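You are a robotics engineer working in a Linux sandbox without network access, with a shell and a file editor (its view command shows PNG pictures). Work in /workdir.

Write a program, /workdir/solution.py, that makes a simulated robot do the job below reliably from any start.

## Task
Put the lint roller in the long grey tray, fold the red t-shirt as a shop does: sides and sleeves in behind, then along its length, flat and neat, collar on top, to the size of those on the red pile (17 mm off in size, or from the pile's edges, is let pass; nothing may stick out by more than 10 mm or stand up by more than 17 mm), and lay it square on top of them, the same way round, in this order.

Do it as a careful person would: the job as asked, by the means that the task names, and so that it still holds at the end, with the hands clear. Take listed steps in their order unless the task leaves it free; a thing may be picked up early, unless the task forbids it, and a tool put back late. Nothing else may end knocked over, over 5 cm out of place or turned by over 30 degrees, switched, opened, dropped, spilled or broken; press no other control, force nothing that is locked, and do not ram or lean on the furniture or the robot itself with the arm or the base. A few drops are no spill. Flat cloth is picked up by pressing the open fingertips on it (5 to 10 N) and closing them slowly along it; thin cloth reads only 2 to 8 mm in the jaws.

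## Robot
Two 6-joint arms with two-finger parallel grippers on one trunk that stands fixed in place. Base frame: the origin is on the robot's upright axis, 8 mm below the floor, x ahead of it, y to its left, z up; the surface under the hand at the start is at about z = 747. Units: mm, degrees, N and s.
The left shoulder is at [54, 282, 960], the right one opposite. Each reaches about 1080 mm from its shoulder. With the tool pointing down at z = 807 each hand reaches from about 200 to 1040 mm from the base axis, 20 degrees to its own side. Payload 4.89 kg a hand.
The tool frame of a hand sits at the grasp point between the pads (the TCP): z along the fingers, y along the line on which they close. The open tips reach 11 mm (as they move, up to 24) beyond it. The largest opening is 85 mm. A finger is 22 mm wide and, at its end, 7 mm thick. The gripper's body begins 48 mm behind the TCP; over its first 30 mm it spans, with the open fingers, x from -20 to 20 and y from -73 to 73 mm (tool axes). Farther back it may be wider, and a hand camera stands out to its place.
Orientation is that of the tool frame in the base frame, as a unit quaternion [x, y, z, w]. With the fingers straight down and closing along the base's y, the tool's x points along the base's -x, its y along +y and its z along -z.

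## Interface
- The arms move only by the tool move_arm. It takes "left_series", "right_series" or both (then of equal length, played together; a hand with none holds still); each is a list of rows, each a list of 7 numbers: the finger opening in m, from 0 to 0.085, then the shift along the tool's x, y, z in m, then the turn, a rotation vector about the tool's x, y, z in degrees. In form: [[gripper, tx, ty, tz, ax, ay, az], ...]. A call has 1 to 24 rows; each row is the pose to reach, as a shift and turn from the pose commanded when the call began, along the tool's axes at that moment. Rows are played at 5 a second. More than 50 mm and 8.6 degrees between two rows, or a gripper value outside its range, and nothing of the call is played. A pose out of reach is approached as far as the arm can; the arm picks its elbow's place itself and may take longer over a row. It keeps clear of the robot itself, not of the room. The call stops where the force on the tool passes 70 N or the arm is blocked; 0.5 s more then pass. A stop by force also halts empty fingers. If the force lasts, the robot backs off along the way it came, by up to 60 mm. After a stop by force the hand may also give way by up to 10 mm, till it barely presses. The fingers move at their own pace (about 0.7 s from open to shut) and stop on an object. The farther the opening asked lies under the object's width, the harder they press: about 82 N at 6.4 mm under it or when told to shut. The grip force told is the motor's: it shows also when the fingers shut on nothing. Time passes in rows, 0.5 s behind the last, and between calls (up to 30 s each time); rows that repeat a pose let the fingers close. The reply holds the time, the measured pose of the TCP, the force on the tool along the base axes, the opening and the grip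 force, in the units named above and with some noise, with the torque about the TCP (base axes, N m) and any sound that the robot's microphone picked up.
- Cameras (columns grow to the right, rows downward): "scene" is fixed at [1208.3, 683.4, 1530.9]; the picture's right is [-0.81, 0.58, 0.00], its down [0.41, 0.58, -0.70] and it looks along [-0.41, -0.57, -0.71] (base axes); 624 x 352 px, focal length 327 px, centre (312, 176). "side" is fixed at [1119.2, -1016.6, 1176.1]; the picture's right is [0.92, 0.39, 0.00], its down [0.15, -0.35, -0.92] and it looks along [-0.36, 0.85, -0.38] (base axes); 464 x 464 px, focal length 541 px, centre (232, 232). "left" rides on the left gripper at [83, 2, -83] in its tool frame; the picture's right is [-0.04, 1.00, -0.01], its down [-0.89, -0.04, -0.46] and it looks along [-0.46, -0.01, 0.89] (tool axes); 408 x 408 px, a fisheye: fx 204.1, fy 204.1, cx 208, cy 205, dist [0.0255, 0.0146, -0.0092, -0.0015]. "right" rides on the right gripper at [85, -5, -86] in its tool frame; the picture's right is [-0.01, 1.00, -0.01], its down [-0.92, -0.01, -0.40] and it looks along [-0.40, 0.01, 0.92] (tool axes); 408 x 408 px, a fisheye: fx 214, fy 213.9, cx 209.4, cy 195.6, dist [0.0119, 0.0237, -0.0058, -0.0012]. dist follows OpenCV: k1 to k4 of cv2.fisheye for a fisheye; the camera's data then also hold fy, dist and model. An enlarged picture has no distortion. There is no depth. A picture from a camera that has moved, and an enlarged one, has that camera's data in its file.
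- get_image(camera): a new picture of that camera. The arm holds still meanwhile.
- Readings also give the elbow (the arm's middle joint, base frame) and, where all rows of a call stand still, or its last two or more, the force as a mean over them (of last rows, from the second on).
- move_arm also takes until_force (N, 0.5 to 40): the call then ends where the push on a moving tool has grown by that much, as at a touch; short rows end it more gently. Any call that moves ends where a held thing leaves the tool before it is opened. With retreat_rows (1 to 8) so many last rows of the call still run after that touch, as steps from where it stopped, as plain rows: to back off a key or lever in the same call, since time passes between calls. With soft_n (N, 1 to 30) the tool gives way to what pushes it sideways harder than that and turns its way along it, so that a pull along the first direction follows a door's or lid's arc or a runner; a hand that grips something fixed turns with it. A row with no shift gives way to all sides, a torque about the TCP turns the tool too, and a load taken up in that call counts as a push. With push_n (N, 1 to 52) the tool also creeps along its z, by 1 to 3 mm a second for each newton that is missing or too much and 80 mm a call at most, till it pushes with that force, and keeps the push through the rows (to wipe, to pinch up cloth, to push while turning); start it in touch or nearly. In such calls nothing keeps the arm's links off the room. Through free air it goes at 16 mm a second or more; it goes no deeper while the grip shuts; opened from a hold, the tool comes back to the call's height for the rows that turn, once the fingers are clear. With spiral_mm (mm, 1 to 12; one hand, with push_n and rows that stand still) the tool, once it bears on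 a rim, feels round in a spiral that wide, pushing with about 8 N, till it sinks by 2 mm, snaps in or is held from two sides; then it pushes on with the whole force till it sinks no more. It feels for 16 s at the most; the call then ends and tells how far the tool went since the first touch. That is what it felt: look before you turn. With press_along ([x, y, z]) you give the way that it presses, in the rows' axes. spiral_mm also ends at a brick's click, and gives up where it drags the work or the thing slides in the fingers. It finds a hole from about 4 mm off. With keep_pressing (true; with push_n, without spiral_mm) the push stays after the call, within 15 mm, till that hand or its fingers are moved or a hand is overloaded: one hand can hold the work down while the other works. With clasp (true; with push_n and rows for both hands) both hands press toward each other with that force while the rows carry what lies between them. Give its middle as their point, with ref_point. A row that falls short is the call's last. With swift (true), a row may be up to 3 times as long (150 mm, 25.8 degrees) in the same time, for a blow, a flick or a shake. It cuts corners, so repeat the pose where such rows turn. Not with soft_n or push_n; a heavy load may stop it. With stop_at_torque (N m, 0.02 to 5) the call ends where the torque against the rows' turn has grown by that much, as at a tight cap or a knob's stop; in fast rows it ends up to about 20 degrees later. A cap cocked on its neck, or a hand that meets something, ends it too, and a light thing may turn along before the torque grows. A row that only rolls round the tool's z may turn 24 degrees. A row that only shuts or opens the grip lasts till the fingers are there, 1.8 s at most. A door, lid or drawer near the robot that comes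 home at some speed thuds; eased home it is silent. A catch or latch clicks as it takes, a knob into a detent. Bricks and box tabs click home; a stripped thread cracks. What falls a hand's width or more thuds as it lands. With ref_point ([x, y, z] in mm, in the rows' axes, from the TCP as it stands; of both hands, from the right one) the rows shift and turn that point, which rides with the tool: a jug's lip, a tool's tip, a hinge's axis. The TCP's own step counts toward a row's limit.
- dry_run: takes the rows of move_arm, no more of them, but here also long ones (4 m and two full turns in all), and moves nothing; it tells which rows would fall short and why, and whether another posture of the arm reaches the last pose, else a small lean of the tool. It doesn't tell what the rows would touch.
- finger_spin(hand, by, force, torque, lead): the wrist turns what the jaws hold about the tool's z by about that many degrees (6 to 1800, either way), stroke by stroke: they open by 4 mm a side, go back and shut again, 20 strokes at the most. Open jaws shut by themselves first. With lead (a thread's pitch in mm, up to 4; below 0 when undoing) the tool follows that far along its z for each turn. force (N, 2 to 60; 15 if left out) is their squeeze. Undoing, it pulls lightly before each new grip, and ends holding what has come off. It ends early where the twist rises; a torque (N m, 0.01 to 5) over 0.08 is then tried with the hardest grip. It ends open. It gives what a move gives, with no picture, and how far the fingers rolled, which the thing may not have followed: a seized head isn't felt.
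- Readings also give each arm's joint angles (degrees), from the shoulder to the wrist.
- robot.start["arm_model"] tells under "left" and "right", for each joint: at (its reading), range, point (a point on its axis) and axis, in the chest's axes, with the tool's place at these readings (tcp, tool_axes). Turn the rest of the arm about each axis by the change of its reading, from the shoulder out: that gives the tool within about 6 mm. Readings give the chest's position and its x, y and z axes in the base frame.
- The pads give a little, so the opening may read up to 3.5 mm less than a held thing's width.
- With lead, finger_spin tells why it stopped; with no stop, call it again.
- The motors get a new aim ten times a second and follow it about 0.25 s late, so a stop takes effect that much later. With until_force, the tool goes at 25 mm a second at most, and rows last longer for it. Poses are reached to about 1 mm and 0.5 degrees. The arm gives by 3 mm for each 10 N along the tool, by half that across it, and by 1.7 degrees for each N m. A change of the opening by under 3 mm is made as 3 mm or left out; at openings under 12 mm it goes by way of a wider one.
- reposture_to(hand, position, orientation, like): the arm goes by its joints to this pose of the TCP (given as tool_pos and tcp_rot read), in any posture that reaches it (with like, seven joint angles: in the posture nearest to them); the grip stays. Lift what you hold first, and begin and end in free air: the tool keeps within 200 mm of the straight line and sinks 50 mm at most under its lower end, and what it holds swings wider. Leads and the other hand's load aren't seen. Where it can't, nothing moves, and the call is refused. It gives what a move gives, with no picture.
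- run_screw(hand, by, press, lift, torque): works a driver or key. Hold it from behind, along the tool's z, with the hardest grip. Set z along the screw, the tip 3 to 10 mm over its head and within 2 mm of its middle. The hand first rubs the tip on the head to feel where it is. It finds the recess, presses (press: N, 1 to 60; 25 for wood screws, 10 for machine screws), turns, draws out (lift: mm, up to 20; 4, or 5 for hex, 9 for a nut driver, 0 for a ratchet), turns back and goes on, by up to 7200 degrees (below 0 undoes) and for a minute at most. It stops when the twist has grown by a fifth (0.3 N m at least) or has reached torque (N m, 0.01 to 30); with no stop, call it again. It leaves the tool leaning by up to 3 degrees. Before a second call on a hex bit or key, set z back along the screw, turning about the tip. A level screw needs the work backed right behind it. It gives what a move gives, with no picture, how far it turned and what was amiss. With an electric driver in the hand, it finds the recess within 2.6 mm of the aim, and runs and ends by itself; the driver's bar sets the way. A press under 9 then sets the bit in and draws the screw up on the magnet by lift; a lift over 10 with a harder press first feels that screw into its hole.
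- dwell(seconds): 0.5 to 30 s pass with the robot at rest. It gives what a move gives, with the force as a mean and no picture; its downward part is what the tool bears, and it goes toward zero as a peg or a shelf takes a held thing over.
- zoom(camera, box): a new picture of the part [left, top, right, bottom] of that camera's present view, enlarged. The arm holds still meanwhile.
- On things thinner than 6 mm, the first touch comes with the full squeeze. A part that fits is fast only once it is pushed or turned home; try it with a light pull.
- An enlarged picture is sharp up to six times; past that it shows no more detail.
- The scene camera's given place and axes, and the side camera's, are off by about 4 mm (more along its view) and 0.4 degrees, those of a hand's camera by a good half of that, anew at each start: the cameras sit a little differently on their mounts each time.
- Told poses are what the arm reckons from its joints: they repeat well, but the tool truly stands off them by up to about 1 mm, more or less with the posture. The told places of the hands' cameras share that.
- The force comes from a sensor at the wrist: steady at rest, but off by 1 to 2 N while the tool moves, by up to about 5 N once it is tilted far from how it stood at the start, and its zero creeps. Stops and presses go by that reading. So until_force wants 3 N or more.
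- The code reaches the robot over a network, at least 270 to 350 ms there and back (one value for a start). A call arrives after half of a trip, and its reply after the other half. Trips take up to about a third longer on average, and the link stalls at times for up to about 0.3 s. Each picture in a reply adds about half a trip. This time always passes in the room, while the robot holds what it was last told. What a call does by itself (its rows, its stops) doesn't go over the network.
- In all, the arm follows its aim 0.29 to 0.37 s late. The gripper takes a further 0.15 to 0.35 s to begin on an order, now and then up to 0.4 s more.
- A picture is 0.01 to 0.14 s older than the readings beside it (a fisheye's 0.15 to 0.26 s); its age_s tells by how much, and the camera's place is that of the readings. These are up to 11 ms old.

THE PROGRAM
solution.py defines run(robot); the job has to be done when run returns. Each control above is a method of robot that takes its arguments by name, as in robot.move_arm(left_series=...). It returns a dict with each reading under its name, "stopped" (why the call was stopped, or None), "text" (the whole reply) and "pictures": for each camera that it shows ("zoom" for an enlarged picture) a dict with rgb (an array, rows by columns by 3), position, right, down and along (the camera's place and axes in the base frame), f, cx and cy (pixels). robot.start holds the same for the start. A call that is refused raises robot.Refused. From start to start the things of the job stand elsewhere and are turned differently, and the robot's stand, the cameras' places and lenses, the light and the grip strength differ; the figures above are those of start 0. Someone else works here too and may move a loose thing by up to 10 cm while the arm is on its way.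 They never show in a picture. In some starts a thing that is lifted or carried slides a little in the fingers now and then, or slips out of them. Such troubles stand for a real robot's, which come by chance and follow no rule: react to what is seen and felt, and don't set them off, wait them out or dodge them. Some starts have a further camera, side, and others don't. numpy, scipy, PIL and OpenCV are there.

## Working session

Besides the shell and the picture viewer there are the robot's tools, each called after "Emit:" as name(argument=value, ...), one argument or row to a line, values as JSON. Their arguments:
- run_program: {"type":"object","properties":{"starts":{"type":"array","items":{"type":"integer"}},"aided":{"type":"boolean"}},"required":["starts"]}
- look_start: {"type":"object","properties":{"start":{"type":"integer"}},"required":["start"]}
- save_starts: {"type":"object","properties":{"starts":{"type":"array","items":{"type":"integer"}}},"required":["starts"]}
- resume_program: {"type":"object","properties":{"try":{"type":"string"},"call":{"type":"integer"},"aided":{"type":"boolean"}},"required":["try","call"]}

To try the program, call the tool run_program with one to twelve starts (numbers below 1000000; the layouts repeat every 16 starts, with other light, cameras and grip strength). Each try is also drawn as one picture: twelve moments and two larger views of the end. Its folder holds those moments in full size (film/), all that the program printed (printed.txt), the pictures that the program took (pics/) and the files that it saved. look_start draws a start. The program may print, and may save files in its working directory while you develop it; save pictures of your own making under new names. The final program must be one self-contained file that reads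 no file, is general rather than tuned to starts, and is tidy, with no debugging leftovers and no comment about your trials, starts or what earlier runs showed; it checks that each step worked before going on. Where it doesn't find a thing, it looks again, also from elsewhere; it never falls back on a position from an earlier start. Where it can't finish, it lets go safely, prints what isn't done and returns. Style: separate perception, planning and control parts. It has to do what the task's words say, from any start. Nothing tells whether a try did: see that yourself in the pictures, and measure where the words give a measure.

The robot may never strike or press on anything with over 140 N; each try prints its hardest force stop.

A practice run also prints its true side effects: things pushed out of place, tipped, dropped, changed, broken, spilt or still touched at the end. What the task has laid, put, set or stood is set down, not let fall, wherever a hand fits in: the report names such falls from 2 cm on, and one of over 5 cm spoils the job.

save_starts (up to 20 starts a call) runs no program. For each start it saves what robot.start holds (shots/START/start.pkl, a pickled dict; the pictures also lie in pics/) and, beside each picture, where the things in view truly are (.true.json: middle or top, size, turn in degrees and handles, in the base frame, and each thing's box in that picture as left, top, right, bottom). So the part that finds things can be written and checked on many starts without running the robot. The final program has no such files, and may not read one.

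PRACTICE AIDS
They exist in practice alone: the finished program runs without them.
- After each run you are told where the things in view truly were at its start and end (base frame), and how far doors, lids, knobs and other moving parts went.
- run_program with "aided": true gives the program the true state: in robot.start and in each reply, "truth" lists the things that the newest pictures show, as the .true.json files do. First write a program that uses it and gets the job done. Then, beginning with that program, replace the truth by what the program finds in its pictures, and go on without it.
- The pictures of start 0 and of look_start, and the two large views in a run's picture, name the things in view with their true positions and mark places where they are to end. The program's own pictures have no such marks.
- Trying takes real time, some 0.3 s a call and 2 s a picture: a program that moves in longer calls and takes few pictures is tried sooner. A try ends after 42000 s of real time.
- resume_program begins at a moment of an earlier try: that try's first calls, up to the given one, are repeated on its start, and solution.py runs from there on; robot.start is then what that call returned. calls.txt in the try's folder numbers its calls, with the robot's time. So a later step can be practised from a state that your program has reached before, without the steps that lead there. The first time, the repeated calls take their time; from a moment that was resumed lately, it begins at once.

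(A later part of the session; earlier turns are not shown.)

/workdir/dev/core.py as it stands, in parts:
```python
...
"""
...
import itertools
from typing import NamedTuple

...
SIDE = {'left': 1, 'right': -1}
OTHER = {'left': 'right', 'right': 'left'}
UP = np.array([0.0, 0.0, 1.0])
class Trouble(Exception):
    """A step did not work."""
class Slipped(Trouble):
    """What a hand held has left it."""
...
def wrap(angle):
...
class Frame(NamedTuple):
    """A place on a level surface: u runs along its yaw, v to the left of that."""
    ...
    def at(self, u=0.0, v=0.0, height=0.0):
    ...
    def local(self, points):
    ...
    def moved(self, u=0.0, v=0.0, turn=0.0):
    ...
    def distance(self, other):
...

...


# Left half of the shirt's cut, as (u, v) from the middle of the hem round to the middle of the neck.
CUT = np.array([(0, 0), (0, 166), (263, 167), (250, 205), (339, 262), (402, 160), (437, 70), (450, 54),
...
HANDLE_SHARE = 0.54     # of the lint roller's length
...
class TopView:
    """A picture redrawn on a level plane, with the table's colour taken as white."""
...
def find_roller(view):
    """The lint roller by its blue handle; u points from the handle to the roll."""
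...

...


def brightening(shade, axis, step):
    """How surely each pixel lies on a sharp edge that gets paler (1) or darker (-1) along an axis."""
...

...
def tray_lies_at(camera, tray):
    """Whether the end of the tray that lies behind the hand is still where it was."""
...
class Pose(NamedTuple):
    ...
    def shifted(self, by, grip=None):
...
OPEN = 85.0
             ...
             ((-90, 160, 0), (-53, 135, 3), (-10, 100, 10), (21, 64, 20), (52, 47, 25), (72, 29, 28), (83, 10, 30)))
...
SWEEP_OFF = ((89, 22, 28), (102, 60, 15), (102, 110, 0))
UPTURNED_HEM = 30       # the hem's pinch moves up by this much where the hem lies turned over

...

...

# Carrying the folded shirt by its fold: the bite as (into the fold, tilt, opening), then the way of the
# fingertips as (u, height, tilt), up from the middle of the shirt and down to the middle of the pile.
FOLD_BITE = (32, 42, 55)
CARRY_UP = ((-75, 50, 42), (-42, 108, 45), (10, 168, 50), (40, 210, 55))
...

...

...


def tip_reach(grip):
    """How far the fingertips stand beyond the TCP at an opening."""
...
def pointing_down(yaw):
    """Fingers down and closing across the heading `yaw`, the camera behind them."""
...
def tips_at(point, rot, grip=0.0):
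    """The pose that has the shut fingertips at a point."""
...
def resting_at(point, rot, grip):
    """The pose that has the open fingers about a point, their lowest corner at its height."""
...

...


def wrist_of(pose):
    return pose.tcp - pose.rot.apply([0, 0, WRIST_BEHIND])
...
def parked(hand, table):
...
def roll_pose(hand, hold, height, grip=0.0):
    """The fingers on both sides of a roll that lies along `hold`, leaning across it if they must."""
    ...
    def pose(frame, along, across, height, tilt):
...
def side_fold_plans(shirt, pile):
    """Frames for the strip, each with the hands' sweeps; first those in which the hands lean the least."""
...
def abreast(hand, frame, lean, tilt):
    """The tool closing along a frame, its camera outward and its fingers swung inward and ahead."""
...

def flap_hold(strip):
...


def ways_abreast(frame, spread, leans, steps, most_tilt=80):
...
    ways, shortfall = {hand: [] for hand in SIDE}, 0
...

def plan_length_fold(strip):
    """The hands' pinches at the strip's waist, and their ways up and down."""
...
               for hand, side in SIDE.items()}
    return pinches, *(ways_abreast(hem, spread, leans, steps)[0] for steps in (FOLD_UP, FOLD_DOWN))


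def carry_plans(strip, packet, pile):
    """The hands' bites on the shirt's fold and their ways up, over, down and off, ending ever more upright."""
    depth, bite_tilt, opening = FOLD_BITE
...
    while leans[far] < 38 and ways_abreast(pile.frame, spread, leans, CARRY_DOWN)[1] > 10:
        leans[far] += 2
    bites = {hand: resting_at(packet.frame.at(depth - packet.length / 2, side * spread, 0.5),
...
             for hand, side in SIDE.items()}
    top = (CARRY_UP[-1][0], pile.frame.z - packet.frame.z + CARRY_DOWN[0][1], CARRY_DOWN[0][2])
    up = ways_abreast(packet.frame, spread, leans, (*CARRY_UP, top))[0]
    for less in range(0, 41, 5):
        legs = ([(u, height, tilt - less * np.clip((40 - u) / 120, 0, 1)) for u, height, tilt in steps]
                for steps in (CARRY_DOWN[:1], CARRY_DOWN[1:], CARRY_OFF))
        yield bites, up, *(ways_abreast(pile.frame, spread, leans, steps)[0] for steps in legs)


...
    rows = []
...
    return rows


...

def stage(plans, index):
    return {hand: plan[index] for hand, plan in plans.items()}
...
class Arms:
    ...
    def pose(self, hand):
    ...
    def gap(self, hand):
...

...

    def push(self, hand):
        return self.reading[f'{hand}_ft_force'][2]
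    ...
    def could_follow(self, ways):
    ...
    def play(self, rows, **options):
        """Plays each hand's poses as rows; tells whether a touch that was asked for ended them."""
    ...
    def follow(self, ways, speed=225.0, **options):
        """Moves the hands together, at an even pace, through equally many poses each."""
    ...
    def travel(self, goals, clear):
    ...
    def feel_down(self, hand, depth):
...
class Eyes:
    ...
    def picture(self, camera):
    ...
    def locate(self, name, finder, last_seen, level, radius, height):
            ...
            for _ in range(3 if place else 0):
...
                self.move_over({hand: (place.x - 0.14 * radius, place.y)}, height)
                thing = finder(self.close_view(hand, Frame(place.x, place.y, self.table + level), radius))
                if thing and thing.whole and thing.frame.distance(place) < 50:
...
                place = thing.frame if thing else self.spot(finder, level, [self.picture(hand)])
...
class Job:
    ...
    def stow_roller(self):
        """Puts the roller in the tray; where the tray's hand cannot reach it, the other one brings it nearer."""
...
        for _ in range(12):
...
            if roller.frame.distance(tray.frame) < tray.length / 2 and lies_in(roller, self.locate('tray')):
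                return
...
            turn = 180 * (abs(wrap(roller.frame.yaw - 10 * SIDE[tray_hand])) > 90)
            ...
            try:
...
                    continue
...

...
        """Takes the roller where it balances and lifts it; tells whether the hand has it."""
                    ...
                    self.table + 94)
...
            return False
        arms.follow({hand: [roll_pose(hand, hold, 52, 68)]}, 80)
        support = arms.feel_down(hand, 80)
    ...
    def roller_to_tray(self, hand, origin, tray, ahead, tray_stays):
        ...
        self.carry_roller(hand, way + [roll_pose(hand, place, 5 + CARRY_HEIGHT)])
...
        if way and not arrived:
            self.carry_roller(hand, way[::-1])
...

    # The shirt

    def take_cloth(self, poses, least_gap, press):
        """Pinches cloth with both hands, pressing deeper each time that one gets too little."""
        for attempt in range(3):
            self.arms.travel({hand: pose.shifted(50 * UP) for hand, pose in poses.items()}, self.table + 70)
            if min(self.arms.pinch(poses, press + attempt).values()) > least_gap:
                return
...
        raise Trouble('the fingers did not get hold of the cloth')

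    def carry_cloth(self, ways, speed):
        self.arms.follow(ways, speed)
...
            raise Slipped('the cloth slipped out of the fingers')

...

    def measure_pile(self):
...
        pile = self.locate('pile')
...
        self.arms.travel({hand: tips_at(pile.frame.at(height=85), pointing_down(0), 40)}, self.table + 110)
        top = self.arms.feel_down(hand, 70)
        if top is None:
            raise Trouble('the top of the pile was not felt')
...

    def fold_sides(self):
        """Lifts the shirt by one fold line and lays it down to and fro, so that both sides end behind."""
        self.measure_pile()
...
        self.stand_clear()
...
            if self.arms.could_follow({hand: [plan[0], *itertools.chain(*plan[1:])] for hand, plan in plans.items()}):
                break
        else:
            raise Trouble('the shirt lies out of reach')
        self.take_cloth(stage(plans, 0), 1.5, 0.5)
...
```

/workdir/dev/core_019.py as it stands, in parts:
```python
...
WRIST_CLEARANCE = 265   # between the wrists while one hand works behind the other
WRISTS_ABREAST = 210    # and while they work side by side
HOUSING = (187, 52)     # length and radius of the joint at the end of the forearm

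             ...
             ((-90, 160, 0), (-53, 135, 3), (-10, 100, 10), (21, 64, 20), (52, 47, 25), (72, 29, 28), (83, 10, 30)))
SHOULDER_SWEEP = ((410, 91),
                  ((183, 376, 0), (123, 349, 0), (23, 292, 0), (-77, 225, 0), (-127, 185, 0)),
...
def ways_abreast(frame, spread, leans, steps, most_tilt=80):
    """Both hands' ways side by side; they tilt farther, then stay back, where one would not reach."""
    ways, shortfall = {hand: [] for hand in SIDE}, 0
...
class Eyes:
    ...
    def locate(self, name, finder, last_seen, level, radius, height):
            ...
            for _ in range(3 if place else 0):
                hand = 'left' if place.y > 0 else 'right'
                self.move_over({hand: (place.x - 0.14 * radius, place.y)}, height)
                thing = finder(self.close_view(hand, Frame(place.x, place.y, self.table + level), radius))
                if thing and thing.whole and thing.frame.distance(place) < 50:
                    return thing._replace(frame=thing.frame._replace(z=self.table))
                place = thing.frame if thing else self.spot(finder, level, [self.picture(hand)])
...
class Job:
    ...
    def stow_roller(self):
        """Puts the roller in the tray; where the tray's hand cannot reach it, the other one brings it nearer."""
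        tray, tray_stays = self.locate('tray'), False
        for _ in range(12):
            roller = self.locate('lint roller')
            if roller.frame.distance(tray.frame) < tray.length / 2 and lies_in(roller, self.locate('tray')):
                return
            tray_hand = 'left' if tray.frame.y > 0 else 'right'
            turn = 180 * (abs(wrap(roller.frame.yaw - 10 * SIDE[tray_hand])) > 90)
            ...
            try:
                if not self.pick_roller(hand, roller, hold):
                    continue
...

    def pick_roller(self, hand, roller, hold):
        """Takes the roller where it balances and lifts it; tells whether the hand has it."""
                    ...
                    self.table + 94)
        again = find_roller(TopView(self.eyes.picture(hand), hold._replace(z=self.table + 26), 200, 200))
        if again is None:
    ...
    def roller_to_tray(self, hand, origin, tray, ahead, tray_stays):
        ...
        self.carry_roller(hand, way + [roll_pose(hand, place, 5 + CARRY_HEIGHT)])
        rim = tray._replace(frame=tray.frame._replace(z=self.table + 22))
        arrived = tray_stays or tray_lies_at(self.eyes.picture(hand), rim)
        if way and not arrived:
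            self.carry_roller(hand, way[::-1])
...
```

```bash
cd /workdir
python3 - <<'E'
s=open('dev/core.py').read()
def rep(a,b):
    global s
    assert s.count(a)==1,(s.count(a),a)
    s=s.replace(a,b)
a=s.index("SHOULDER_SWEEP = ((410, 91)"); b=s.index("def tip_reach(grip):")
s=s[:a]+'''SHOULDER_SWEEP = ((411, 87),
                  ((193, 374, 0), (133, 348, 0), (33, 291, 0), (-67, 225, 0), (-117, 185, 0)),
                  ((-102, 158, 0), (-76, 137, 3), (-22, 112, 8), (23, 80, 15), (52, 55, 22), (69, 31, 26), (79, 10, 28)))
SWEEP_OFF = ((89, 22, 28), (102, 60, 15), (102, 110, 0))
UPTURNED_HEM = 30       # the hem's pinch moves up by this much where the hem lies turned over

# Side by side, the hands lean apart and hold the strip FLAP_HOLD less than its width from its middle line.
# There they also catch the inner edges of the side flaps, which would else swing out of the hanging cloth.
ABREAST_LEAN, FLAP_HOLD = 20, 141

# Length fold: the pinch on the strip as (share of its length from the hem, opening), then the way of the
# fingertips as (u from the hem, height, tilt).
WAIST_PINCH = (0.477, 75)
FOLD_UP = ((236, 45, 0), (302, 124, 8), (360, 183, 15), (388, 189, 15))
FOLD_DOWN = ((340, 166, 15), (280, 155, 15), (210, 138, 15), (150, 95, 20), (120, 45, 32), (107, 17, 40))

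# Carrying the folded shirt by its fold: the bite as (into the fold, tilt, opening), then the way of the
# fingertips as (u, height, tilt), up from the middle of the shirt and down to the middle of the pile.
FOLD_BITE = (32, 42, 55)
CARRY_UP = ((-75, 50, 42), (-42, 108, 45), (10, 168, 50), (40, 210, 55))
CARRY_DOWN = ((106, 225, 60), (103, 188, 60), (80, 168, 60), (38, 155, 58), (0, 133, 54), (-47, 88, 48),
              (-77, 42, 43), (-87, 15, 40))
CARRY_OFF = ((-102, 33, 36), (-119, 56, 30), (-119, 110, 25))

# Where the open fingertips pat the shirt flat on the pile, as (u, v), and down to what height.
PATS = ((40, 47), (40, -47), (-25, -47), (-25, 47), (-88, 47), (-88, -47))
PAT_HEIGHT = 12

SIZE_TOLERANCE, STICK_OUT_TOLERANCE = 17, 10


'''+s[b:]
rep("WRISTS_ABREAST = 210    # and while they work side by side\n","")
a=s.index("def flap_hold("); b=s.index("def ways_abreast(")
s=s[:a]+'''def flap_hold(strip):
    return np.clip(strip.width - FLAP_HOLD, 34, 58)


'''+s[b:]
rep('''    """Both hands' ways side by side; they tilt farther, then stay back, where one would not reach."""''',
    '''    """Both hands' ways side by side, and by how much they had to tilt on and then stay back to reach."""''')
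a=s.index("def plan_length_fold("); b=s.index("def stage(plans")
s=s[:a]+'''def plan_length_fold(strip):
    """The hands' pinches at the strip's waist, and their ways up and down."""
    hem, spread = strip.frame.moved(-strip.length / 2), flap_hold(strip)
    share, opening = WAIST_PINCH
    leans = dict.fromkeys(SIDE, ABREAST_LEAN)
    pinches = {hand: resting_at(hem.at(share * strip.length, side * spread, 1), abreast(hand, hem, leans[hand], 0), opening)
               for hand, side in SIDE.items()}
    return pinches, *(ways_abreast(hem, spread, leans, steps)[0] for steps in (FOLD_UP, FOLD_DOWN))


def carry_plans(strip, packet, pile):
    """The hands' bites on the shirt's fold and their ways up, over, down and off, ending ever more upright."""
    depth, bite_tilt, opening = FOLD_BITE
    spread, leans, far = flap_hold(strip), dict.fromkeys(SIDE, ABREAST_LEAN), OTHER[hand_for(pile.frame)]
    while leans[far] < 38 and ways_abreast(pile.frame, spread, leans, CARRY_DOWN)[1] > 10:
        leans[far] += 2
    bites = {hand: resting_at(packet.frame.at(depth - packet.length / 2, side * spread, 0.5),
                              abreast(hand, packet.frame, leans[hand], bite_tilt), opening)
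             for hand, side in SIDE.items()}
    top = (CARRY_UP[-1][0], pile.frame.z - packet.frame.z + CARRY_DOWN[0][1], CARRY_DOWN[0][2])
    up = ways_abreast(packet.frame, spread, leans, (*CARRY_UP, top))[0]
    for less in range(0, 41, 5):
        legs = ([(u, height, tilt - less * np.clip((40 - u) / 120, 0, 1)) for u, height, tilt in steps]
                for steps in (CARRY_DOWN[:1], CARRY_DOWN[1:], CARRY_OFF))
        yield bites, up, *(ways_abreast(pile.frame, spread, leans, steps)[0] for steps in legs)


def plan_pats(pile):
    """Rows that press the open fingertips lightly on the shirt, place by place."""
    presses = [resting_at(pile.frame.at(u, v, PAT_HEIGHT), pointing_down(pile.frame.yaw), 45) for u, v in PATS]
    rows = []
    for press, following in zip(presses, presses[1:] + presses[-1:]):
        rows += [press.shifted(rise * UP) for rise in (42, 18, 0, 0.5, 38)]
        rows.append(press.shifted((following.tcp - press.tcp) / 2 + 44 * UP))
    return rows


def faults_of(stack, pile):
    """What keeps the shirt on the pile from passing."""
    ahead, aside = pile.frame.local(stack.frame.at())
    swing = abs(np.sin(np.radians(stack.frame.yaw - pile.frame.yaw))) * stack.length / 2
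    longer, wider = abs(stack.length - pile.length), abs(stack.width - pile.width)
    faults = {'it differs from the others in size': max(longer, wider) > SIZE_TOLERANCE,
              'it does not lie square': max(abs(ahead) + longer / 2, abs(aside) + swing + wider / 2) > SIZE_TOLERANCE,
              'a part of it sticks out': stack.sticks_out > STICK_OUT_TOLERANCE}
    return [fault for fault, found in faults.items() if found]


'''+s[b:]
rep('''def wrist_of(pose):''','''def hand_for(place):
    return 'left' if place.y > 0 else 'right'


def wrist_of(pose):''')
rep("hand = 'left' if place.y > 0 else 'right'\n","hand = hand_for(place)\n")
rep("tray_hand = 'left' if tray.frame.y > 0 else 'right'","tray_hand = hand_for(tray.frame)")
a=s.index("    # The shirt\n")
s=s[:a]+'''    # The shirt

    def take_cloth(self, poses, least_gap, press):
        """Pinches cloth with both hands, pressing deeper each time that one gets too little."""
        for attempt in range(3):
            self.arms.travel({hand: pose.shifted(50 * UP) for hand, pose in poses.items()}, self.table + 70)
            if min(self.arms.pinch(poses, press + attempt).values()) > least_gap:
                return
            self.arms.let_go(poses, poses['left'].grip)
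        raise Trouble('the fingers did not get hold of the cloth')

    def carry_cloth(self, ways, speed):
        self.arms.follow(ways, speed)
        if not all(self.arms.holds(hand) for hand in ways):
            raise Slipped('the cloth slipped out of the fingers')

    def leave_cloth(self, ways, opening, speed):
        self.arms.let_go(ways, opening, ())
        self.arms.follow({hand: [pose._replace(grip=opening) for pose in way] for hand, way in ways.items()}, speed)

    def measure_pile(self):
        """Finds the pile, and the height of its top by touch."""
        pile = self.locate('pile')
        hand = hand_for(pile.frame)
        self.arms.travel({hand: tips_at(pile.frame.at(height=85), pointing_down(0), 40)}, self.table + 110)
        top = self.arms.feel_down(hand, 70)
        if top is None:
            raise Trouble('the top of the pile was not felt')
        self.pile = at_level(pile, top)

    def fold_sides(self):
        """Lifts the shirt by one fold line and lays it down to and fro, so that both sides end behind."""
        self.measure_pile()
        shirt = at_level(self.locate('shirt'), self.table + 2)
        self.stand_clear()
        for place, plans in side_fold_plans(shirt, self.pile):
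            if self.arms.could_follow({hand: [plan[0], *itertools.chain(*plan[1:])] for hand, plan in plans.items()}):
                break
        else:
            raise Trouble('the shirt lies out of reach')
        self.take_cloth(stage(plans, 0), 1.5, 0.5)
        for index, speed in ((1, 220), (2, 150), (3, 110)):
            self.carry_cloth(stage(plans, index), speed)
        self.leave_cloth(stage(plans, 4), 22, 100)
        self.seen['strip'] = place.moved(220)
        self.strip = self.locate('strip')
        if abs(self.strip.width - self.pile.width) > 30 or self.strip.sticks_out > 30:
            raise Trouble('the sides did not end behind the shirt')

    def fold_length(self):
        """Lifts the strip by its waist and lays it down toward the robot, the hem's half underneath."""
        pinches, up, down = plan_length_fold(at_level(self.strip, self.table + 2))
        self.take_cloth(pinches, 3.5, 1)
        self.carry_cloth(up, 150)
        self.carry_cloth(down, 130)
        self.arms.let_go(SIDE, 30)
        self.seen['folded shirt'] = self.strip.frame.moved(-35)
        self.packet = self.locate('folded shirt')
        if abs(self.packet.length - self.pile.length) > 35:
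            raise Trouble('the fold did not come out at the middle')

    def bite_fold(self):
        """Takes the folded shirt by its fold; gives the ways that bring it to the pile."""
        for _ in range(3):
            self.pile = at_level(self.locate('pile'), self.pile.frame.z)
            self.stand_clear()
            for bites, up, over, down, off in carry_plans(self.strip, self.packet, self.pile):
                spare = {hand: [pose.shifted(-20 * self.pile.frame.u) for pose in (down[hand][-1], *off[hand])]
                         for hand in SIDE}
                if self.arms.could_follow({hand: [bites[hand], *up[hand], *over[hand], *down[hand], *spare[hand]]
                                           for hand in SIDE}):
                    break
            else:
                raise Trouble('the pile lies out of reach')
            ahead = self.packet.frame.u
            self.arms.travel({hand: pose.shifted(45 * UP - 25 * ahead) for hand, pose in bites.items()}, self.table + 150)
            if min(self.arms.bite(bites, ahead).values()) > 2.5:
                return up, over, down, off
            self.arms.let_go(SIDE, 40)
            self.packet = self.locate('folded shirt')
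        raise Trouble('the fingers did not get hold of the fold')

    def stack(self):
        """Lays the folded shirt on the pile, collar first, and pats it flat."""
        *ways, off = self.bite_fold()
        for way, speed in zip(ways, (150, 180, 120)):
            self.carry_cloth(way, speed)
        self.leave_cloth(off, 30, 80)
        hand, pats = hand_for(self.pile.frame), plan_pats(self.pile)
        self.arms.travel({OTHER[hand]: parked(OTHER[hand], self.table)}, self.table + 170)
        self.arms.travel({hand: pats[0]}, self.table + 170)
        self.arms.play({hand: pats})
        self.seen['stack'] = self.pile.frame
        faults = faults_of(self.locate('stack'), self.pile)
        if faults:
            raise Trouble(f'the shirt lies on the pile, but {" and ".join(faults)}')

    def stand_clear(self):
        self.eyes.move_over({}, 0)

    def give_up(self):
        """Sets down what the hands still hold, lets go of it and stands clear."""
        holding = [hand for hand in SIDE if self.arms.holds(hand)]
        if holding:
            drop = min(self.arms.pose(hand).tcp[2] for hand in holding) - self.table - 30
            with contextlib.suppress(Trouble):
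                self.arms.follow({hand: [self.arms.pose(hand).shifted(-drop * UP)] for hand in holding}, 25, until_force=5)
            with contextlib.suppress(Trouble):
                self.arms.let_go(holding, min(OPEN, 22 + max(map(self.arms.gap, holding))))
        with contextlib.suppress(Trouble):
            self.stand_clear()


def run(robot):
    job = Job(robot)
    steps = [('put the lint roller in the tray', job.stow_roller),
             ('fold the sides in', job.fold_sides),
             ('fold the shirt along its length', job.fold_length),
             ('lay it square on the pile', job.stack),
             ('take the hands clear', job.stand_clear)]
    for number, (_, step) in enumerate(steps):
        try:
            step()
        except (Trouble, robot.Refused) as trouble:
            print(f'Stopped: {trouble}. Not done: {"; ".join(name for name, _ in steps[number:])}.')
            with contextlib.suppress(robot.Refused):
                job.give_up()
            return
    print('Done: the lint roller is in the tray and the folded shirt is on the pile.')
'''
rep("import itertools\n","import contextlib\nimport itertools\n")
rep('''# Left half of the shirt's cut''','''def at_level(thing, z):
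    return thing._replace(frame=thing.frame._replace(z=z))


# Left half of the shirt's cut''')
rep("return thing._replace(frame=thing.frame._replace(z=self.table))","return at_level(thing, self.table)")
rep('''        rim = tray._replace(frame=tray.frame._replace(z=self.table + 22))
        arrived = tray_stays or tray_lies_at(self.eyes.picture(hand), rim)
''','''        arrived = tray_stays or tray_lies_at(self.eyes.picture(hand), at_level(tray, self.table + 22))
''')
rep('''    def push(self, hand):''','''    def holds(self, hand):
        return self.grip[hand] == 0 and self.gap(hand) > 0.8

    def push(self, hand):''')
# roller check
rep('''        tray, tray_stays = self.locate('tray'), False
        for _ in range(12):
            roller = self.locate('lint roller')
''','''        self.look_around()
        tray, tray_stays, roller = self.locate('tray'), False, None
        for _ in range(12):
            before, roller = roller, self.locate('lint roller')
            roller_stays = before is not None and roller.frame.distance(before.frame) < 8
''')
rep("if not self.pick_roller(hand, roller, hold):","if not self.pick_roller(hand, roller, hold, roller_stays):")
rep("def pick_roller(self, hand, roller, hold):","def pick_roller(self, hand, roller, hold, roller_stays):")
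a=s.index("        again = find_roller(TopView(self.eyes.picture(hand)"); b=s.index("        arms.follow({hand: [roll_pose(hand, hold, 52, 68)]}, 80)")
s=s[:a]+'''        if not (roller_stays or roller_lies_at(self.eyes.picture(hand), at_level(roller, self.table + 26))):
            return False
'''+s[b:]
rep('''def brightening(shade''','''def roller_lies_at(camera, roller):
    """Whether the handle still meets the roll where it did; its other end may be out of view."""
    again = find_roller(TopView(camera, roller.frame, 200, 200))
    joint = roller.frame.moved((HANDLE_SHARE - 0.5) * roller.length)
    return again is not None and joint.distance(again.frame.at((HANDLE_SHARE - 0.5) * again.length)) < 18


def brightening(shade''')
open('dev/core.py','w').write(s)
E
cat > dev/t_again.py <<'E'
import sys,glob,pickle,re,ast; sys.path.insert(0,'/workdir/dev')
from wrap import *
# pictures taken right before a pick: camera low over the roller
o=[]
for f in sorted(glob.glob('runs/01[5679]_*/c0[0-6]*_left.pkl')+glob.glob('runs/01[5679]_*/c0[0-6]*_right.pkl')):
    c,T=pickle.load(open(f,'rb')); t=T.get('lint roller')
    if not t or c['position'][2]>t['centre'][2]+200 or t['centre'][2]>785 or np.hypot(*(np.array(c['position'])-t['centre'])[:2])>200: continue
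    a=find_roller(TopView(c,Frame(*t['centre'][:2],t['centre'][2]+4),200,200))
    R=Frame(*t['centre'],t['yaw']+90)
    if a is None: print(f,None); continue
    j=R.local(a.frame.at(.04*a.length)); m=R.local(a.frame.at(-.23*a.length))
    o.append(j)
    if np.hypot(j[0]-9,j[1])>12: print(f[5:],r(j),r(m),round(a.length),round(wrap(a.frame.yaw-R.yaw)),round(R.yaw))
print(len(o),np.median(o,0))
E
python3 dev/t_again.py
```

```text
015_start242/c012_left_left.pkl [-7, -1] [-59, -1] 193 0 125
015_start242/c025_right_right.pkl [-8, -1] [-60, 0] 193 0 180
015_start244/c027_right_right.pkl [-7, 4] [-59, 4] 195 0 177
015_start249/c012_left_left.pkl [-9, 3] [-62, 2] 197 0 227
015_start249/c025_right_right.pkl [-6, -1] [-61, -2] 202 0 179
015_start252/c013_left_left.pkl [-3, -2] [-52, -1] 183 -1 116
015_start252/c027_right_right.pkl [-8, 2] [-62, 2] 198 0 183
016_start242/c012_left_left.pkl [-7, -1] [-59, -1] 193 0 125
016_start242/c025_right_right.pkl [-7, 0] [-60, 0] 194 0 180
016_start244/c027_right_right.pkl [-7, 4] [-59, 4] 195 0 176
016_start249/c012_left_left.pkl [-9, 3] [-62, 2] 196 0 227
016_start249/c025_right_right.pkl [-5, -1] [-60, -1] 204 0 179
016_start252/c027_right_right.pkl [-9, 2] [-63, 2] 197 0 183
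017_start258/c013_left_left.pkl [-9, -2] [-59, -1] 186 -1 125
017_start258/c027_right_right.pkl [-8, 2] [-61, 1] 195 0 179
017_start265/c012_left_left.pkl [-9, 0] [-60, 0] 192 0 227
017_start265/c025_right_right.pkl [-8, -1] [-60, -2] 193 1 179
017_start268/c012_left_left.pkl [-4, -1] [-54, 0] 184 -1 116
017_start268/c025_right_right.pkl [-6, 1] [-59, 1] 195 0 190
017_start271/c012_left_left.pkl [-8, -3] [-64, -2] 205 -1 178
017_start271/c025_right_right.pkl [-7, -3] [-62, -4] 204 0 180
019_start274/c011_left_left.pkl [-3, 4] [-53, 4] 186 -1 125
019_start276/c013_left_left.pkl [-4, 1] [-55, 1] 187 0 220
019_start276/c027_right_right.pkl [-8, -2] [-61, -2] 195 -1 177
019_start281/c012_left_left.pkl [-9, 2] [-60, 2] 189 0 227
019_start281/c026_right_right.pkl [-9, 0] [-59, 0] 184 0 179
114 [10.69232986 -0.47556199]
```

```bash
cd /workdir && wc -l dev/core.py && sed -n 1,400p dev/core.py
```

```text
1079 dev/core.py
"""Puts the lint roller in the tray, shop-folds the red t-shirt and lays it on the red pile.

Lengths are in mm, angles in degrees and forces in N, all in the robot's base frame.
"""
import contextlib
import itertools
from typing import NamedTuple

import cv2
import numpy as np
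from scipy import ndimage
from scipy.spatial import cKDTree
from scipy.spatial.transform import Rotation, Slerp

SIDE = {'left': 1, 'right': -1}
OTHER = {'left': 'right', 'right': 'left'}
UP = np.array([0.0, 0.0, 1.0])


class Trouble(Exception):
    """A step did not work."""


class Slipped(Trouble):
    """What a hand held has left it."""


class FellShort(Trouble):
    """An arm could not follow its way."""


def wrap(angle):
    return (angle + 180) % 360 - 180


def heading(vector):
    return np.degrees(np.arctan2(vector[1], vector[0]))


class Frame(NamedTuple):
    """A place on a level surface: u runs along its yaw, v to the left of that."""
    x: float
    y: float
    z: float
    yaw: float = 0.0

    @property
    def u(self):
        return np.array([np.cos(np.radians(self.yaw)), np.sin(np.radians(self.yaw)), 0.0])

    @property
    def v(self):
        return np.cross(UP, self.u)

    def at(self, u=0.0, v=0.0, height=0.0):
        return np.array(self[:3]) + np.multiply.outer(u, self.u) + np.multiply.outer(v, self.v) + height * UP

    def local(self, points):
        offsets = np.asarray(points)[..., :2] - self[:2]
        return offsets @ self.u[:2], offsets @ self.v[:2]

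    def moved(self, u=0.0, v=0.0, turn=0.0):
        return Frame(*self.at(u, v), wrap(self.yaw + turn))

    def distance(self, other):
        return np.hypot(self.x - other[0], self.y - other[1])


# ----------------------------------------------------------------------------------------------
# Perception
# ----------------------------------------------------------------------------------------------

class Box(NamedTuple):
    """A thing's footprint about its middle; `whole` tells that all of it was seen."""
    frame: Frame
    length: float
    width: float
    whole: bool = True


class Folded(NamedTuple):
    """Folded cloth about its middle, u toward the collar, with its widths from end to end."""
    frame: Frame
    length: float
    widths: np.ndarray
    sticks_out: float
    whole: bool

    @property
    def width(self):
        return np.median(self.widths)


class Shirt(NamedTuple):
    """The open shirt about its middle, and the points of its outline."""
    frame: Frame
    outline: np.ndarray
    whole: bool


def at_level(thing, z):
    return thing._replace(frame=thing.frame._replace(z=z))


# Left half of the shirt's cut, as (u, v) from the middle of the hem round to the middle of the neck.
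CUT = np.array([(0, 0), (0, 166), (263, 167), (250, 205), (339, 262), (402, 160), (437, 70), (450, 54),
                (441, 38), (436, 0)], float)
CUT_MIDDLE = 233
HANDLE_SHARE = 0.54     # of the lint roller's length


def project(camera, points):
    """Pixels at which a camera sees points; far outside the picture where it cannot see them."""
    rays = np.asarray(points, float) - camera['position']
    x, y, z = rays @ camera['right'], rays @ camera['down'], rays @ camera['along']
    if camera.get('model') == 'fisheye':
        radius = np.hypot(x, y) + 1e-9
        angle = np.arctan2(radius, z)
        bent = angle * np.polyval([*camera['dist'][::-1], 1], angle ** 2)
        scale = np.where(angle * camera['f'] < 0.53 * len(camera['rgb']), bent / radius, 1e3)
    else:
        scale = np.where(z > 1, 1 / np.maximum(z, 1), 1e3)
    return np.stack([camera['cx'] + camera['f'] * x * scale,
                     camera['cy'] + camera.get('fy', camera['f']) * y * scale], -1)


class TopView:
    """A picture redrawn on a level plane, with the table's colour taken as white."""

    def __init__(self, camera, frame, half_length, half_width, step=1.0):
        self.frame, self.step = frame, step
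        u, v = np.meshgrid(np.arange(-half_length, half_length, step),
                           np.arange(-half_width, half_width, step), indexing='ij')
        places = frame.at(u, v)
        self.xy = places[..., :2]
        pixels = project(camera, places).astype(np.float32) - 0.5
        self.seen = ((pixels >= 0) & (pixels <= np.array(camera['rgb'].shape[1::-1]) - 1)).all(-1)
        rgb = cv2.remap(camera['rgb'].astype(np.float32), pixels, None, cv2.INTER_LINEAR,
                        borderMode=cv2.BORDER_REPLICATE)
        rgb = cv2.GaussianBlur(rgb, (0, 0), 1.0)
        colours = rgb[self.seen] if self.seen.any() else rgb[0]
        paleness = colours.min(-1)
        white = np.median(colours[paleness >= np.percentile(paleness, 65)], 0)
        self.r, self.g, self.b = np.moveaxis(rgb / np.maximum(white, 1), -1, 0)
        self.light = (self.r + self.g + self.b) / 3
        self.redness = (self.r - self.g) / (self.r + self.g + 0.06)
        self.blueness = (self.b - self.r) / (self.b + self.r + 0.06)

    @property
    def red(self):
        return self.seen & (self.redness > 0.24) & (self.r - self.g > 1.6 * (self.g - self.b))

    @property
    def blue(self):
        return self.seen & (self.blueness > 0.2) & (self.b > 0.3)

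    @property
    def shade(self):
        """The logarithm of the brightness, where the picture shows no colour."""
        return np.where(self.seen & (abs(self.blueness) < 0.2), np.log(self.r + 0.05), np.nan)

    def blobs(self, mask, least_area, mend=0.0, trim=0.0):
        """The mask's patches, filled in, each with whether it lies wholly in view."""
        mask = mask.astype(np.uint8)
        for operation, size in ((cv2.MORPH_OPEN, trim), (cv2.MORPH_CLOSE, mend)):
            size = round(size / self.step) | 1
            mask = cv2.morphologyEx(mask, operation, cv2.getStructuringElement(cv2.MORPH_ELLIPSE, (size, size)))
        labels, _ = ndimage.label(ndimage.binary_fill_holes(mask))
        rim = ~ndimage.binary_erosion(self.seen, iterations=2)
        areas = np.bincount(labels.ravel())[1:] * self.step ** 2
        for label in np.flatnonzero(areas >= least_area) + 1:
            blob = labels == label
            yield blob, not (blob & rim).any()

    def within(self, frame, half_length, half_width):
        u, v = frame.local(self.xy)
        return self.seen & (abs(u) < half_length) & (abs(v) < half_width)


def table_height(first, second, around):
    """The height at which two cameras agree on where the flat red cloth lies."""
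    def mismatch(z):
        views = [TopView(camera, around._replace(z=z), 300, 330, 3.0) for camera in (first, second)]
        both = np.logical_and(*[view.seen & (view.r > 0.25) for view in views])
        return np.mean((views[0].red ^ views[1].red)[both])

    coarse = min(around.z + np.arange(-36, 37, 6.0), key=mismatch)
    return min(coarse + np.arange(-4, 4.1), key=mismatch) - 1


def roll_likeness(view, frame):
    """How much the stretch about `frame` looks like a pale roll, shaded on both sides."""
    near = view.within(frame, 28, 30)
    if near.sum() * view.step ** 2 < 2500:
        return 0.0
    v = frame.local(view.xy[near])[1]
    profile = ndimage.median(view.g[near], ((v + 30) // 5).astype(int), np.arange(12))
    pale = min(profile[4:8]) > 0.55
    return pale * np.sqrt(np.ptp(profile[:6]) * np.ptp(profile[6:]))


def find_roller(view):
    """The lint roller by its blue handle; u points from the handle to the roll."""
    best, best_score = None, 0.0
    for blob, whole in view.blobs(view.blue, 900, mend=5, trim=7):
        points = view.xy[blob]
        axis = np.linalg.svd(points - points.mean(0), full_matrices=False)[2][0]
        handle = Frame(*points.mean(0), view.frame.z, heading(axis))
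        u = handle.local(points)[0]
        length = np.ptp(u)
        width = len(points) * view.step ** 2 / length
        if not (50 < length < 155 and 14 < width < 45):
            continue
        for turn in (0, 180):
            middle = handle.moved((u.min() + u.max()) / 2, 0, turn).moved((length / HANDLE_SHARE - length) / 2)
            score = roll_likeness(view, middle.moved(56)) + 0.01
            if score > best_score:
                best = Box(middle, length / HANDLE_SHARE, width, whole and length > 85 and score > 0.05)
                best_score = score
    return best


def roller_lies_at(camera, roller):
    """Whether the handle still meets the roll where it did; its other end may be out of view."""
    again = find_roller(TopView(camera, roller.frame, 200, 200))
    joint = roller.frame.moved((HANDLE_SHARE - 0.5) * roller.length)
    return again is not None and joint.distance(again.frame.at((HANDLE_SHARE - 0.5) * again.length)) < 18


def brightening(shade, axis, step):
    """How surely each pixel lies on a sharp edge that gets paler (1) or darker (-1) along an axis."""
    span = max(1, round(3 / step))
    change = np.nan_to_num(np.roll(shade, -span, axis) - np.roll(shade, span, axis))
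    return np.sign(change) * change ** 2 / (change ** 2 + 0.1 ** 2)


def facing_edges(shade, axis, step, distances, run):
    """For each pixel, the strength and distance of the best two straight edges about a dark middle there."""
    edges = ndimage.uniform_filter1d(brightening(shade, axis, step), round(run / step), 1 - axis)
    halves = np.arange(*np.round(np.array(distances) / 2 / step).astype(int))
    pairs = np.array([np.minimum(np.roll(edges, -half, axis), -np.roll(edges, half, axis)) for half in halves])
    return pairs.max(0).clip(0), 2 * step * halves[pairs.argmax(0)]


def find_tray(view):
    """The tray as a long grey rectangle with sharp edges; u points to the robot's right."""
    def best_at(turn, thinning):
        layers = np.dstack([view.shade, view.xy])[::thinning, ::thinning].astype(np.float32)
        size, step = int(np.hypot(*layers.shape[:2])), view.step * thinning
        middle = np.array(layers.shape[1::-1]) / 2
        matrix = cv2.getRotationMatrix2D(tuple(middle), turn, 1)
        matrix[:, 2] += size / 2 - middle
        layers = cv2.warpAffine(layers, matrix, (size, size), borderValue=(np.nan,) * 3)
        ends, lengths = facing_edges(layers[..., 0], 0, step, (220, 310), 70)
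        sides, widths = facing_edges(layers[..., 0], 1, step, (80, 120), 220)
        scores = ends * sides
        at = np.unravel_index(scores.argmax(), scores.shape)
        frame = Frame(*layers[at][1:].tolist(), view.frame.z, (view.frame.yaw - turn) % 180 - 180)
        return scores[at], turn, Box(frame, lengths[at], widths[at], scores[at] > 0.35)

    rough = max(best_at(turn, round(4 / view.step)) for turn in range(0, 180, 3))[1]
    score, _, tray = max(best_at(rough + turn, 1) for turn in range(-2, 3))
    return tray if score > 0.2 else None


def tray_lies_at(camera, tray):
    """Whether the end of the tray that lies behind the hand is still where it was."""
    view = TopView(camera, tray.frame.moved(-tray.length / 2), 80, 80)
    u, v = view.frame.local(view.xy)
    along, across = (brightening(view.shade, axis, view.step) for axis in (0, 1))
    end = -along[abs(u[:, 0]) < 14][:, abs(abs(v[0]) - tray.width / 2 + 13) < 6].mean(1).min()
    sides = [(side * across[abs(u[:, 0] - 35) < 22][:, abs(v[0] - side * tray.width / 2) < 11]).mean(0).max()
             for side in (1, -1)]
    return min(end, *sides) > 0.25


def find_folded(view, lengths, near):
    """The folded red cloth nearest to `near` whose length lies between `lengths`."""
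    found = []
    for blob, whole in view.blobs(view.red, 18000, mend=9, trim=3):
        points = view.xy[blob]
        frame = Frame(*points.mean(0), view.frame.z, (cv2.minAreaRect(points.astype(np.float32))[2] + 45) % 90 - 45)
        for _ in range(3):
            u, v = frame.local(points)
            first, last = np.percentile(u, [0.6, 99.95])
            stations = np.arange(first + 15, last - 40, 8.0)
            edges = np.array([(v[abs(u - at) < 3].min(), v[abs(u - at) < 3].max()) for at in stations])
            if len(stations) < 8:
                break
            slope, offset = np.polyfit(stations, edges.mean(1), 1)
            middle = (first + last) / 2
            frame = frame.moved(middle, offset + slope * middle, np.degrees(np.arctan(slope)))
        else:
            widths = np.ptp(edges, axis=1) + view.step
            sticks_out = abs(frame.local(points)[1]).max() - np.median(widths) / 2
            if lengths[0] < last - first < lengths[1] and 130 < np.median(widths) < 270:
                found.append(Folded(frame, last - first + 3, widths, sticks_out, whole))
    return min(found, key=lambda cloth: cloth.frame.distance(near), default=None)


def cut_outline(side):
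    """Points along one half of the shirt's cut."""
    run = np.r_[0, np.cumsum(np.linalg.norm(np.diff(CUT, axis=0), axis=1))]
    steps = np.arange(0, run[-1], 4.0)
    return np.stack([np.interp(steps, run, CUT[:, 0]), side * np.interp(steps, run, CUT[:, 1])], 1)


def fit_cut(cut, outline, frame, slacks=(30, 15, 8, 4)):
    """Lays points of the cut on an outline; gives the hem's frame and by how much each point misses."""
    tree = cKDTree(outline)
    for slack in np.repeat(slacks, 8):
        misses, nearest = tree.query(frame.at(*cut.T)[:, :2])
        weights = 1 / (1 + (misses / slack) ** 2) ** 2
        source, target = cut @ [1, 1j], outline[nearest] @ [1, 1j]
        source_mean, target_mean = np.average(source, weights=weights), np.average(target, weights=weights)
        turn = np.angle(np.sum(weights * np.conj(source - source_mean) * (target - target_mean)))
        origin = target_mean - np.exp(1j * turn) * source_mean
        frame = Frame(origin.real, origin.imag, frame.z, np.degrees(turn))
    return frame, tree.query(frame.at(*cut.T)[:, :2])[0]


def find_shirt(view):
    """The open shirt, as the largest red patch with the shirt's cut fitted to it."""
    blob, whole = max(view.blobs(view.red, 85000, mend=5), key=lambda found: found[0].sum(), default=(None, None))
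    if blob is None:
        return None
    outline = view.xy[blob & ~ndimage.binary_erosion(blob)]
    cut = np.vstack([cut_outline(side) for side in (1, -1)])
    fits = [fit_cut(cut, outline, Frame(*view.xy[blob].mean(0), view.frame.z, yaw).moved(-CUT_MIDDLE))
            for yaw in range(-180, 180, 20)]
    hem, misses = max(fits, key=lambda fit: np.mean(fit[1] < 5))
    return Shirt(hem.moved(CUT_MIDDLE), outline, np.mean(misses < 10) > (0.4 if whole else 0.7))


# ----------------------------------------------------------------------------------------------
# Planning
# ----------------------------------------------------------------------------------------------

class Pose(NamedTuple):
    """Where a hand's TCP is, how the tool is turned and how far its fingers are open."""
    tcp: np.ndarray
    rot: Rotation
    grip: float

    def shifted(self, by, grip=None):
        return Pose(self.tcp + by, self.rot, self.grip if grip is None else grip)


ARM_BASE = {hand: np.array([60.0, 420.0 * side, 960.0]) for hand, side in SIDE.items()}
WRIST_BEHIND, WRIST_ASIDE, WRIST_LINK, FULL_STRETCH = 242, 134, 100, 806
OPEN = 85.0
CAMERA_OFFSET = 82      # the hand's camera sits this far beside and behind the TCP
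ROLL_BALANCE = 0.14     # the roller balances this share of its length from its middle, on the roll
CARRY_HEIGHT = 47       # of the roller's underside
PILE_CLEARANCE = 305    # between the middles of the pile and of the folding place
WRIST_CLEARANCE = 265   # between the wrists while one hand works behind the other
HOUSING = (187, 52)     # length and radius of the joint at the end of the forearm

# Side folds. For the hem and the shoulder: the pinch on the shirt as (u, v), then the way of the
# fingertips as (across the finished strip, height, tilt), out to lay the lower flap and back to
# lay the body on it with the other flap turned under.
HEM_SWEEP = ((25, 96),
             ((192, 375, 0), (132, 348, 0), (32, 291, 0), (-68, 225, 0), (-118, 185, 0)),
             ((-90, 160, 0), (-53, 135, 3), (-10, 100, 10), (21, 64, 20), (52, 47, 25), (72, 29, 28), (83, 10, 30)))
SHOULDER_SWEEP = ((411, 87),
                  ((193, 374, 0), (133, 348, 0), (33, 291, 0), (-67, 225, 0), (-117, 185, 0)),
                  ((-102, 158, 0), (-76, 137, 3), (-22, 112, 8), (23, 80, 15), (52, 55, 22), (69, 31, 26), (79, 10, 28)))
SWEEP_OFF = ((89, 22, 28), (102, 60, 15), (102, 110, 0))
UPTURNED_HEM = 30       # the hem's pinch moves up by this much where the hem lies turned over

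# Side by side, the hands lean apart and hold the strip FLAP_HOLD less than its width from its middle line.
# There they also catch the inner edges of the side flaps, which would else swing out of the hanging cloth.
ABREAST_LEAN, FLAP_HOLD = 20, 141

# Length fold: the pinch on the strip as (share of its length from the hem, opening), then the way of the
# fingertips as (u from the hem, height, tilt).
WAIST_PINCH = (0.477, 75)
FOLD_UP = ((236, 45, 0), (302, 124, 8), (360, 183, 15), (388, 189, 15))
FOLD_DOWN = ((340, 166, 15), (280, 155, 15), (210, 138, 15), (150, 95, 20), (120, 45, 32), (107, 17, 40))

# Carrying the folded shirt by its fold: the bite as (into the fold, tilt, opening), then the way of the
# fingertips as (u, height, tilt), up from the middle of the shirt and down to the middle of the pile.
FOLD_BITE = (32, 42, 55)
CARRY_UP = ((-75, 50, 42), (-42, 108, 45), (10, 168, 50), (40, 210, 55))
CARRY_DOWN = ((106, 225, 60), (103, 188, 60), (80, 168, 60), (38, 155, 58), (0, 133, 54), (-47, 88, 48),
              (-77, 42, 43), (-87, 15, 40))
CARRY_OFF = ((-102, 33, 36), (-119, 56, 30), (-119, 110, 25))

# Where the open fingertips pat the shirt flat on the pile, as (u, v), and down to what height.
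PATS = ((40, 47), (40, -47), (-25, -47), (-25, 47), (-88, 47), (-88, -47))
PAT_HEIGHT = 12

SIZE_TOLERANCE, STICK_OUT_TOLERANCE = 17, 10


def tip_reach(grip):
    """How far the fingertips stand beyond the TCP at an opening."""
    return np.sqrt(57.15 ** 2 - (grip / 2 - 6) ** 2) - 33.15
```

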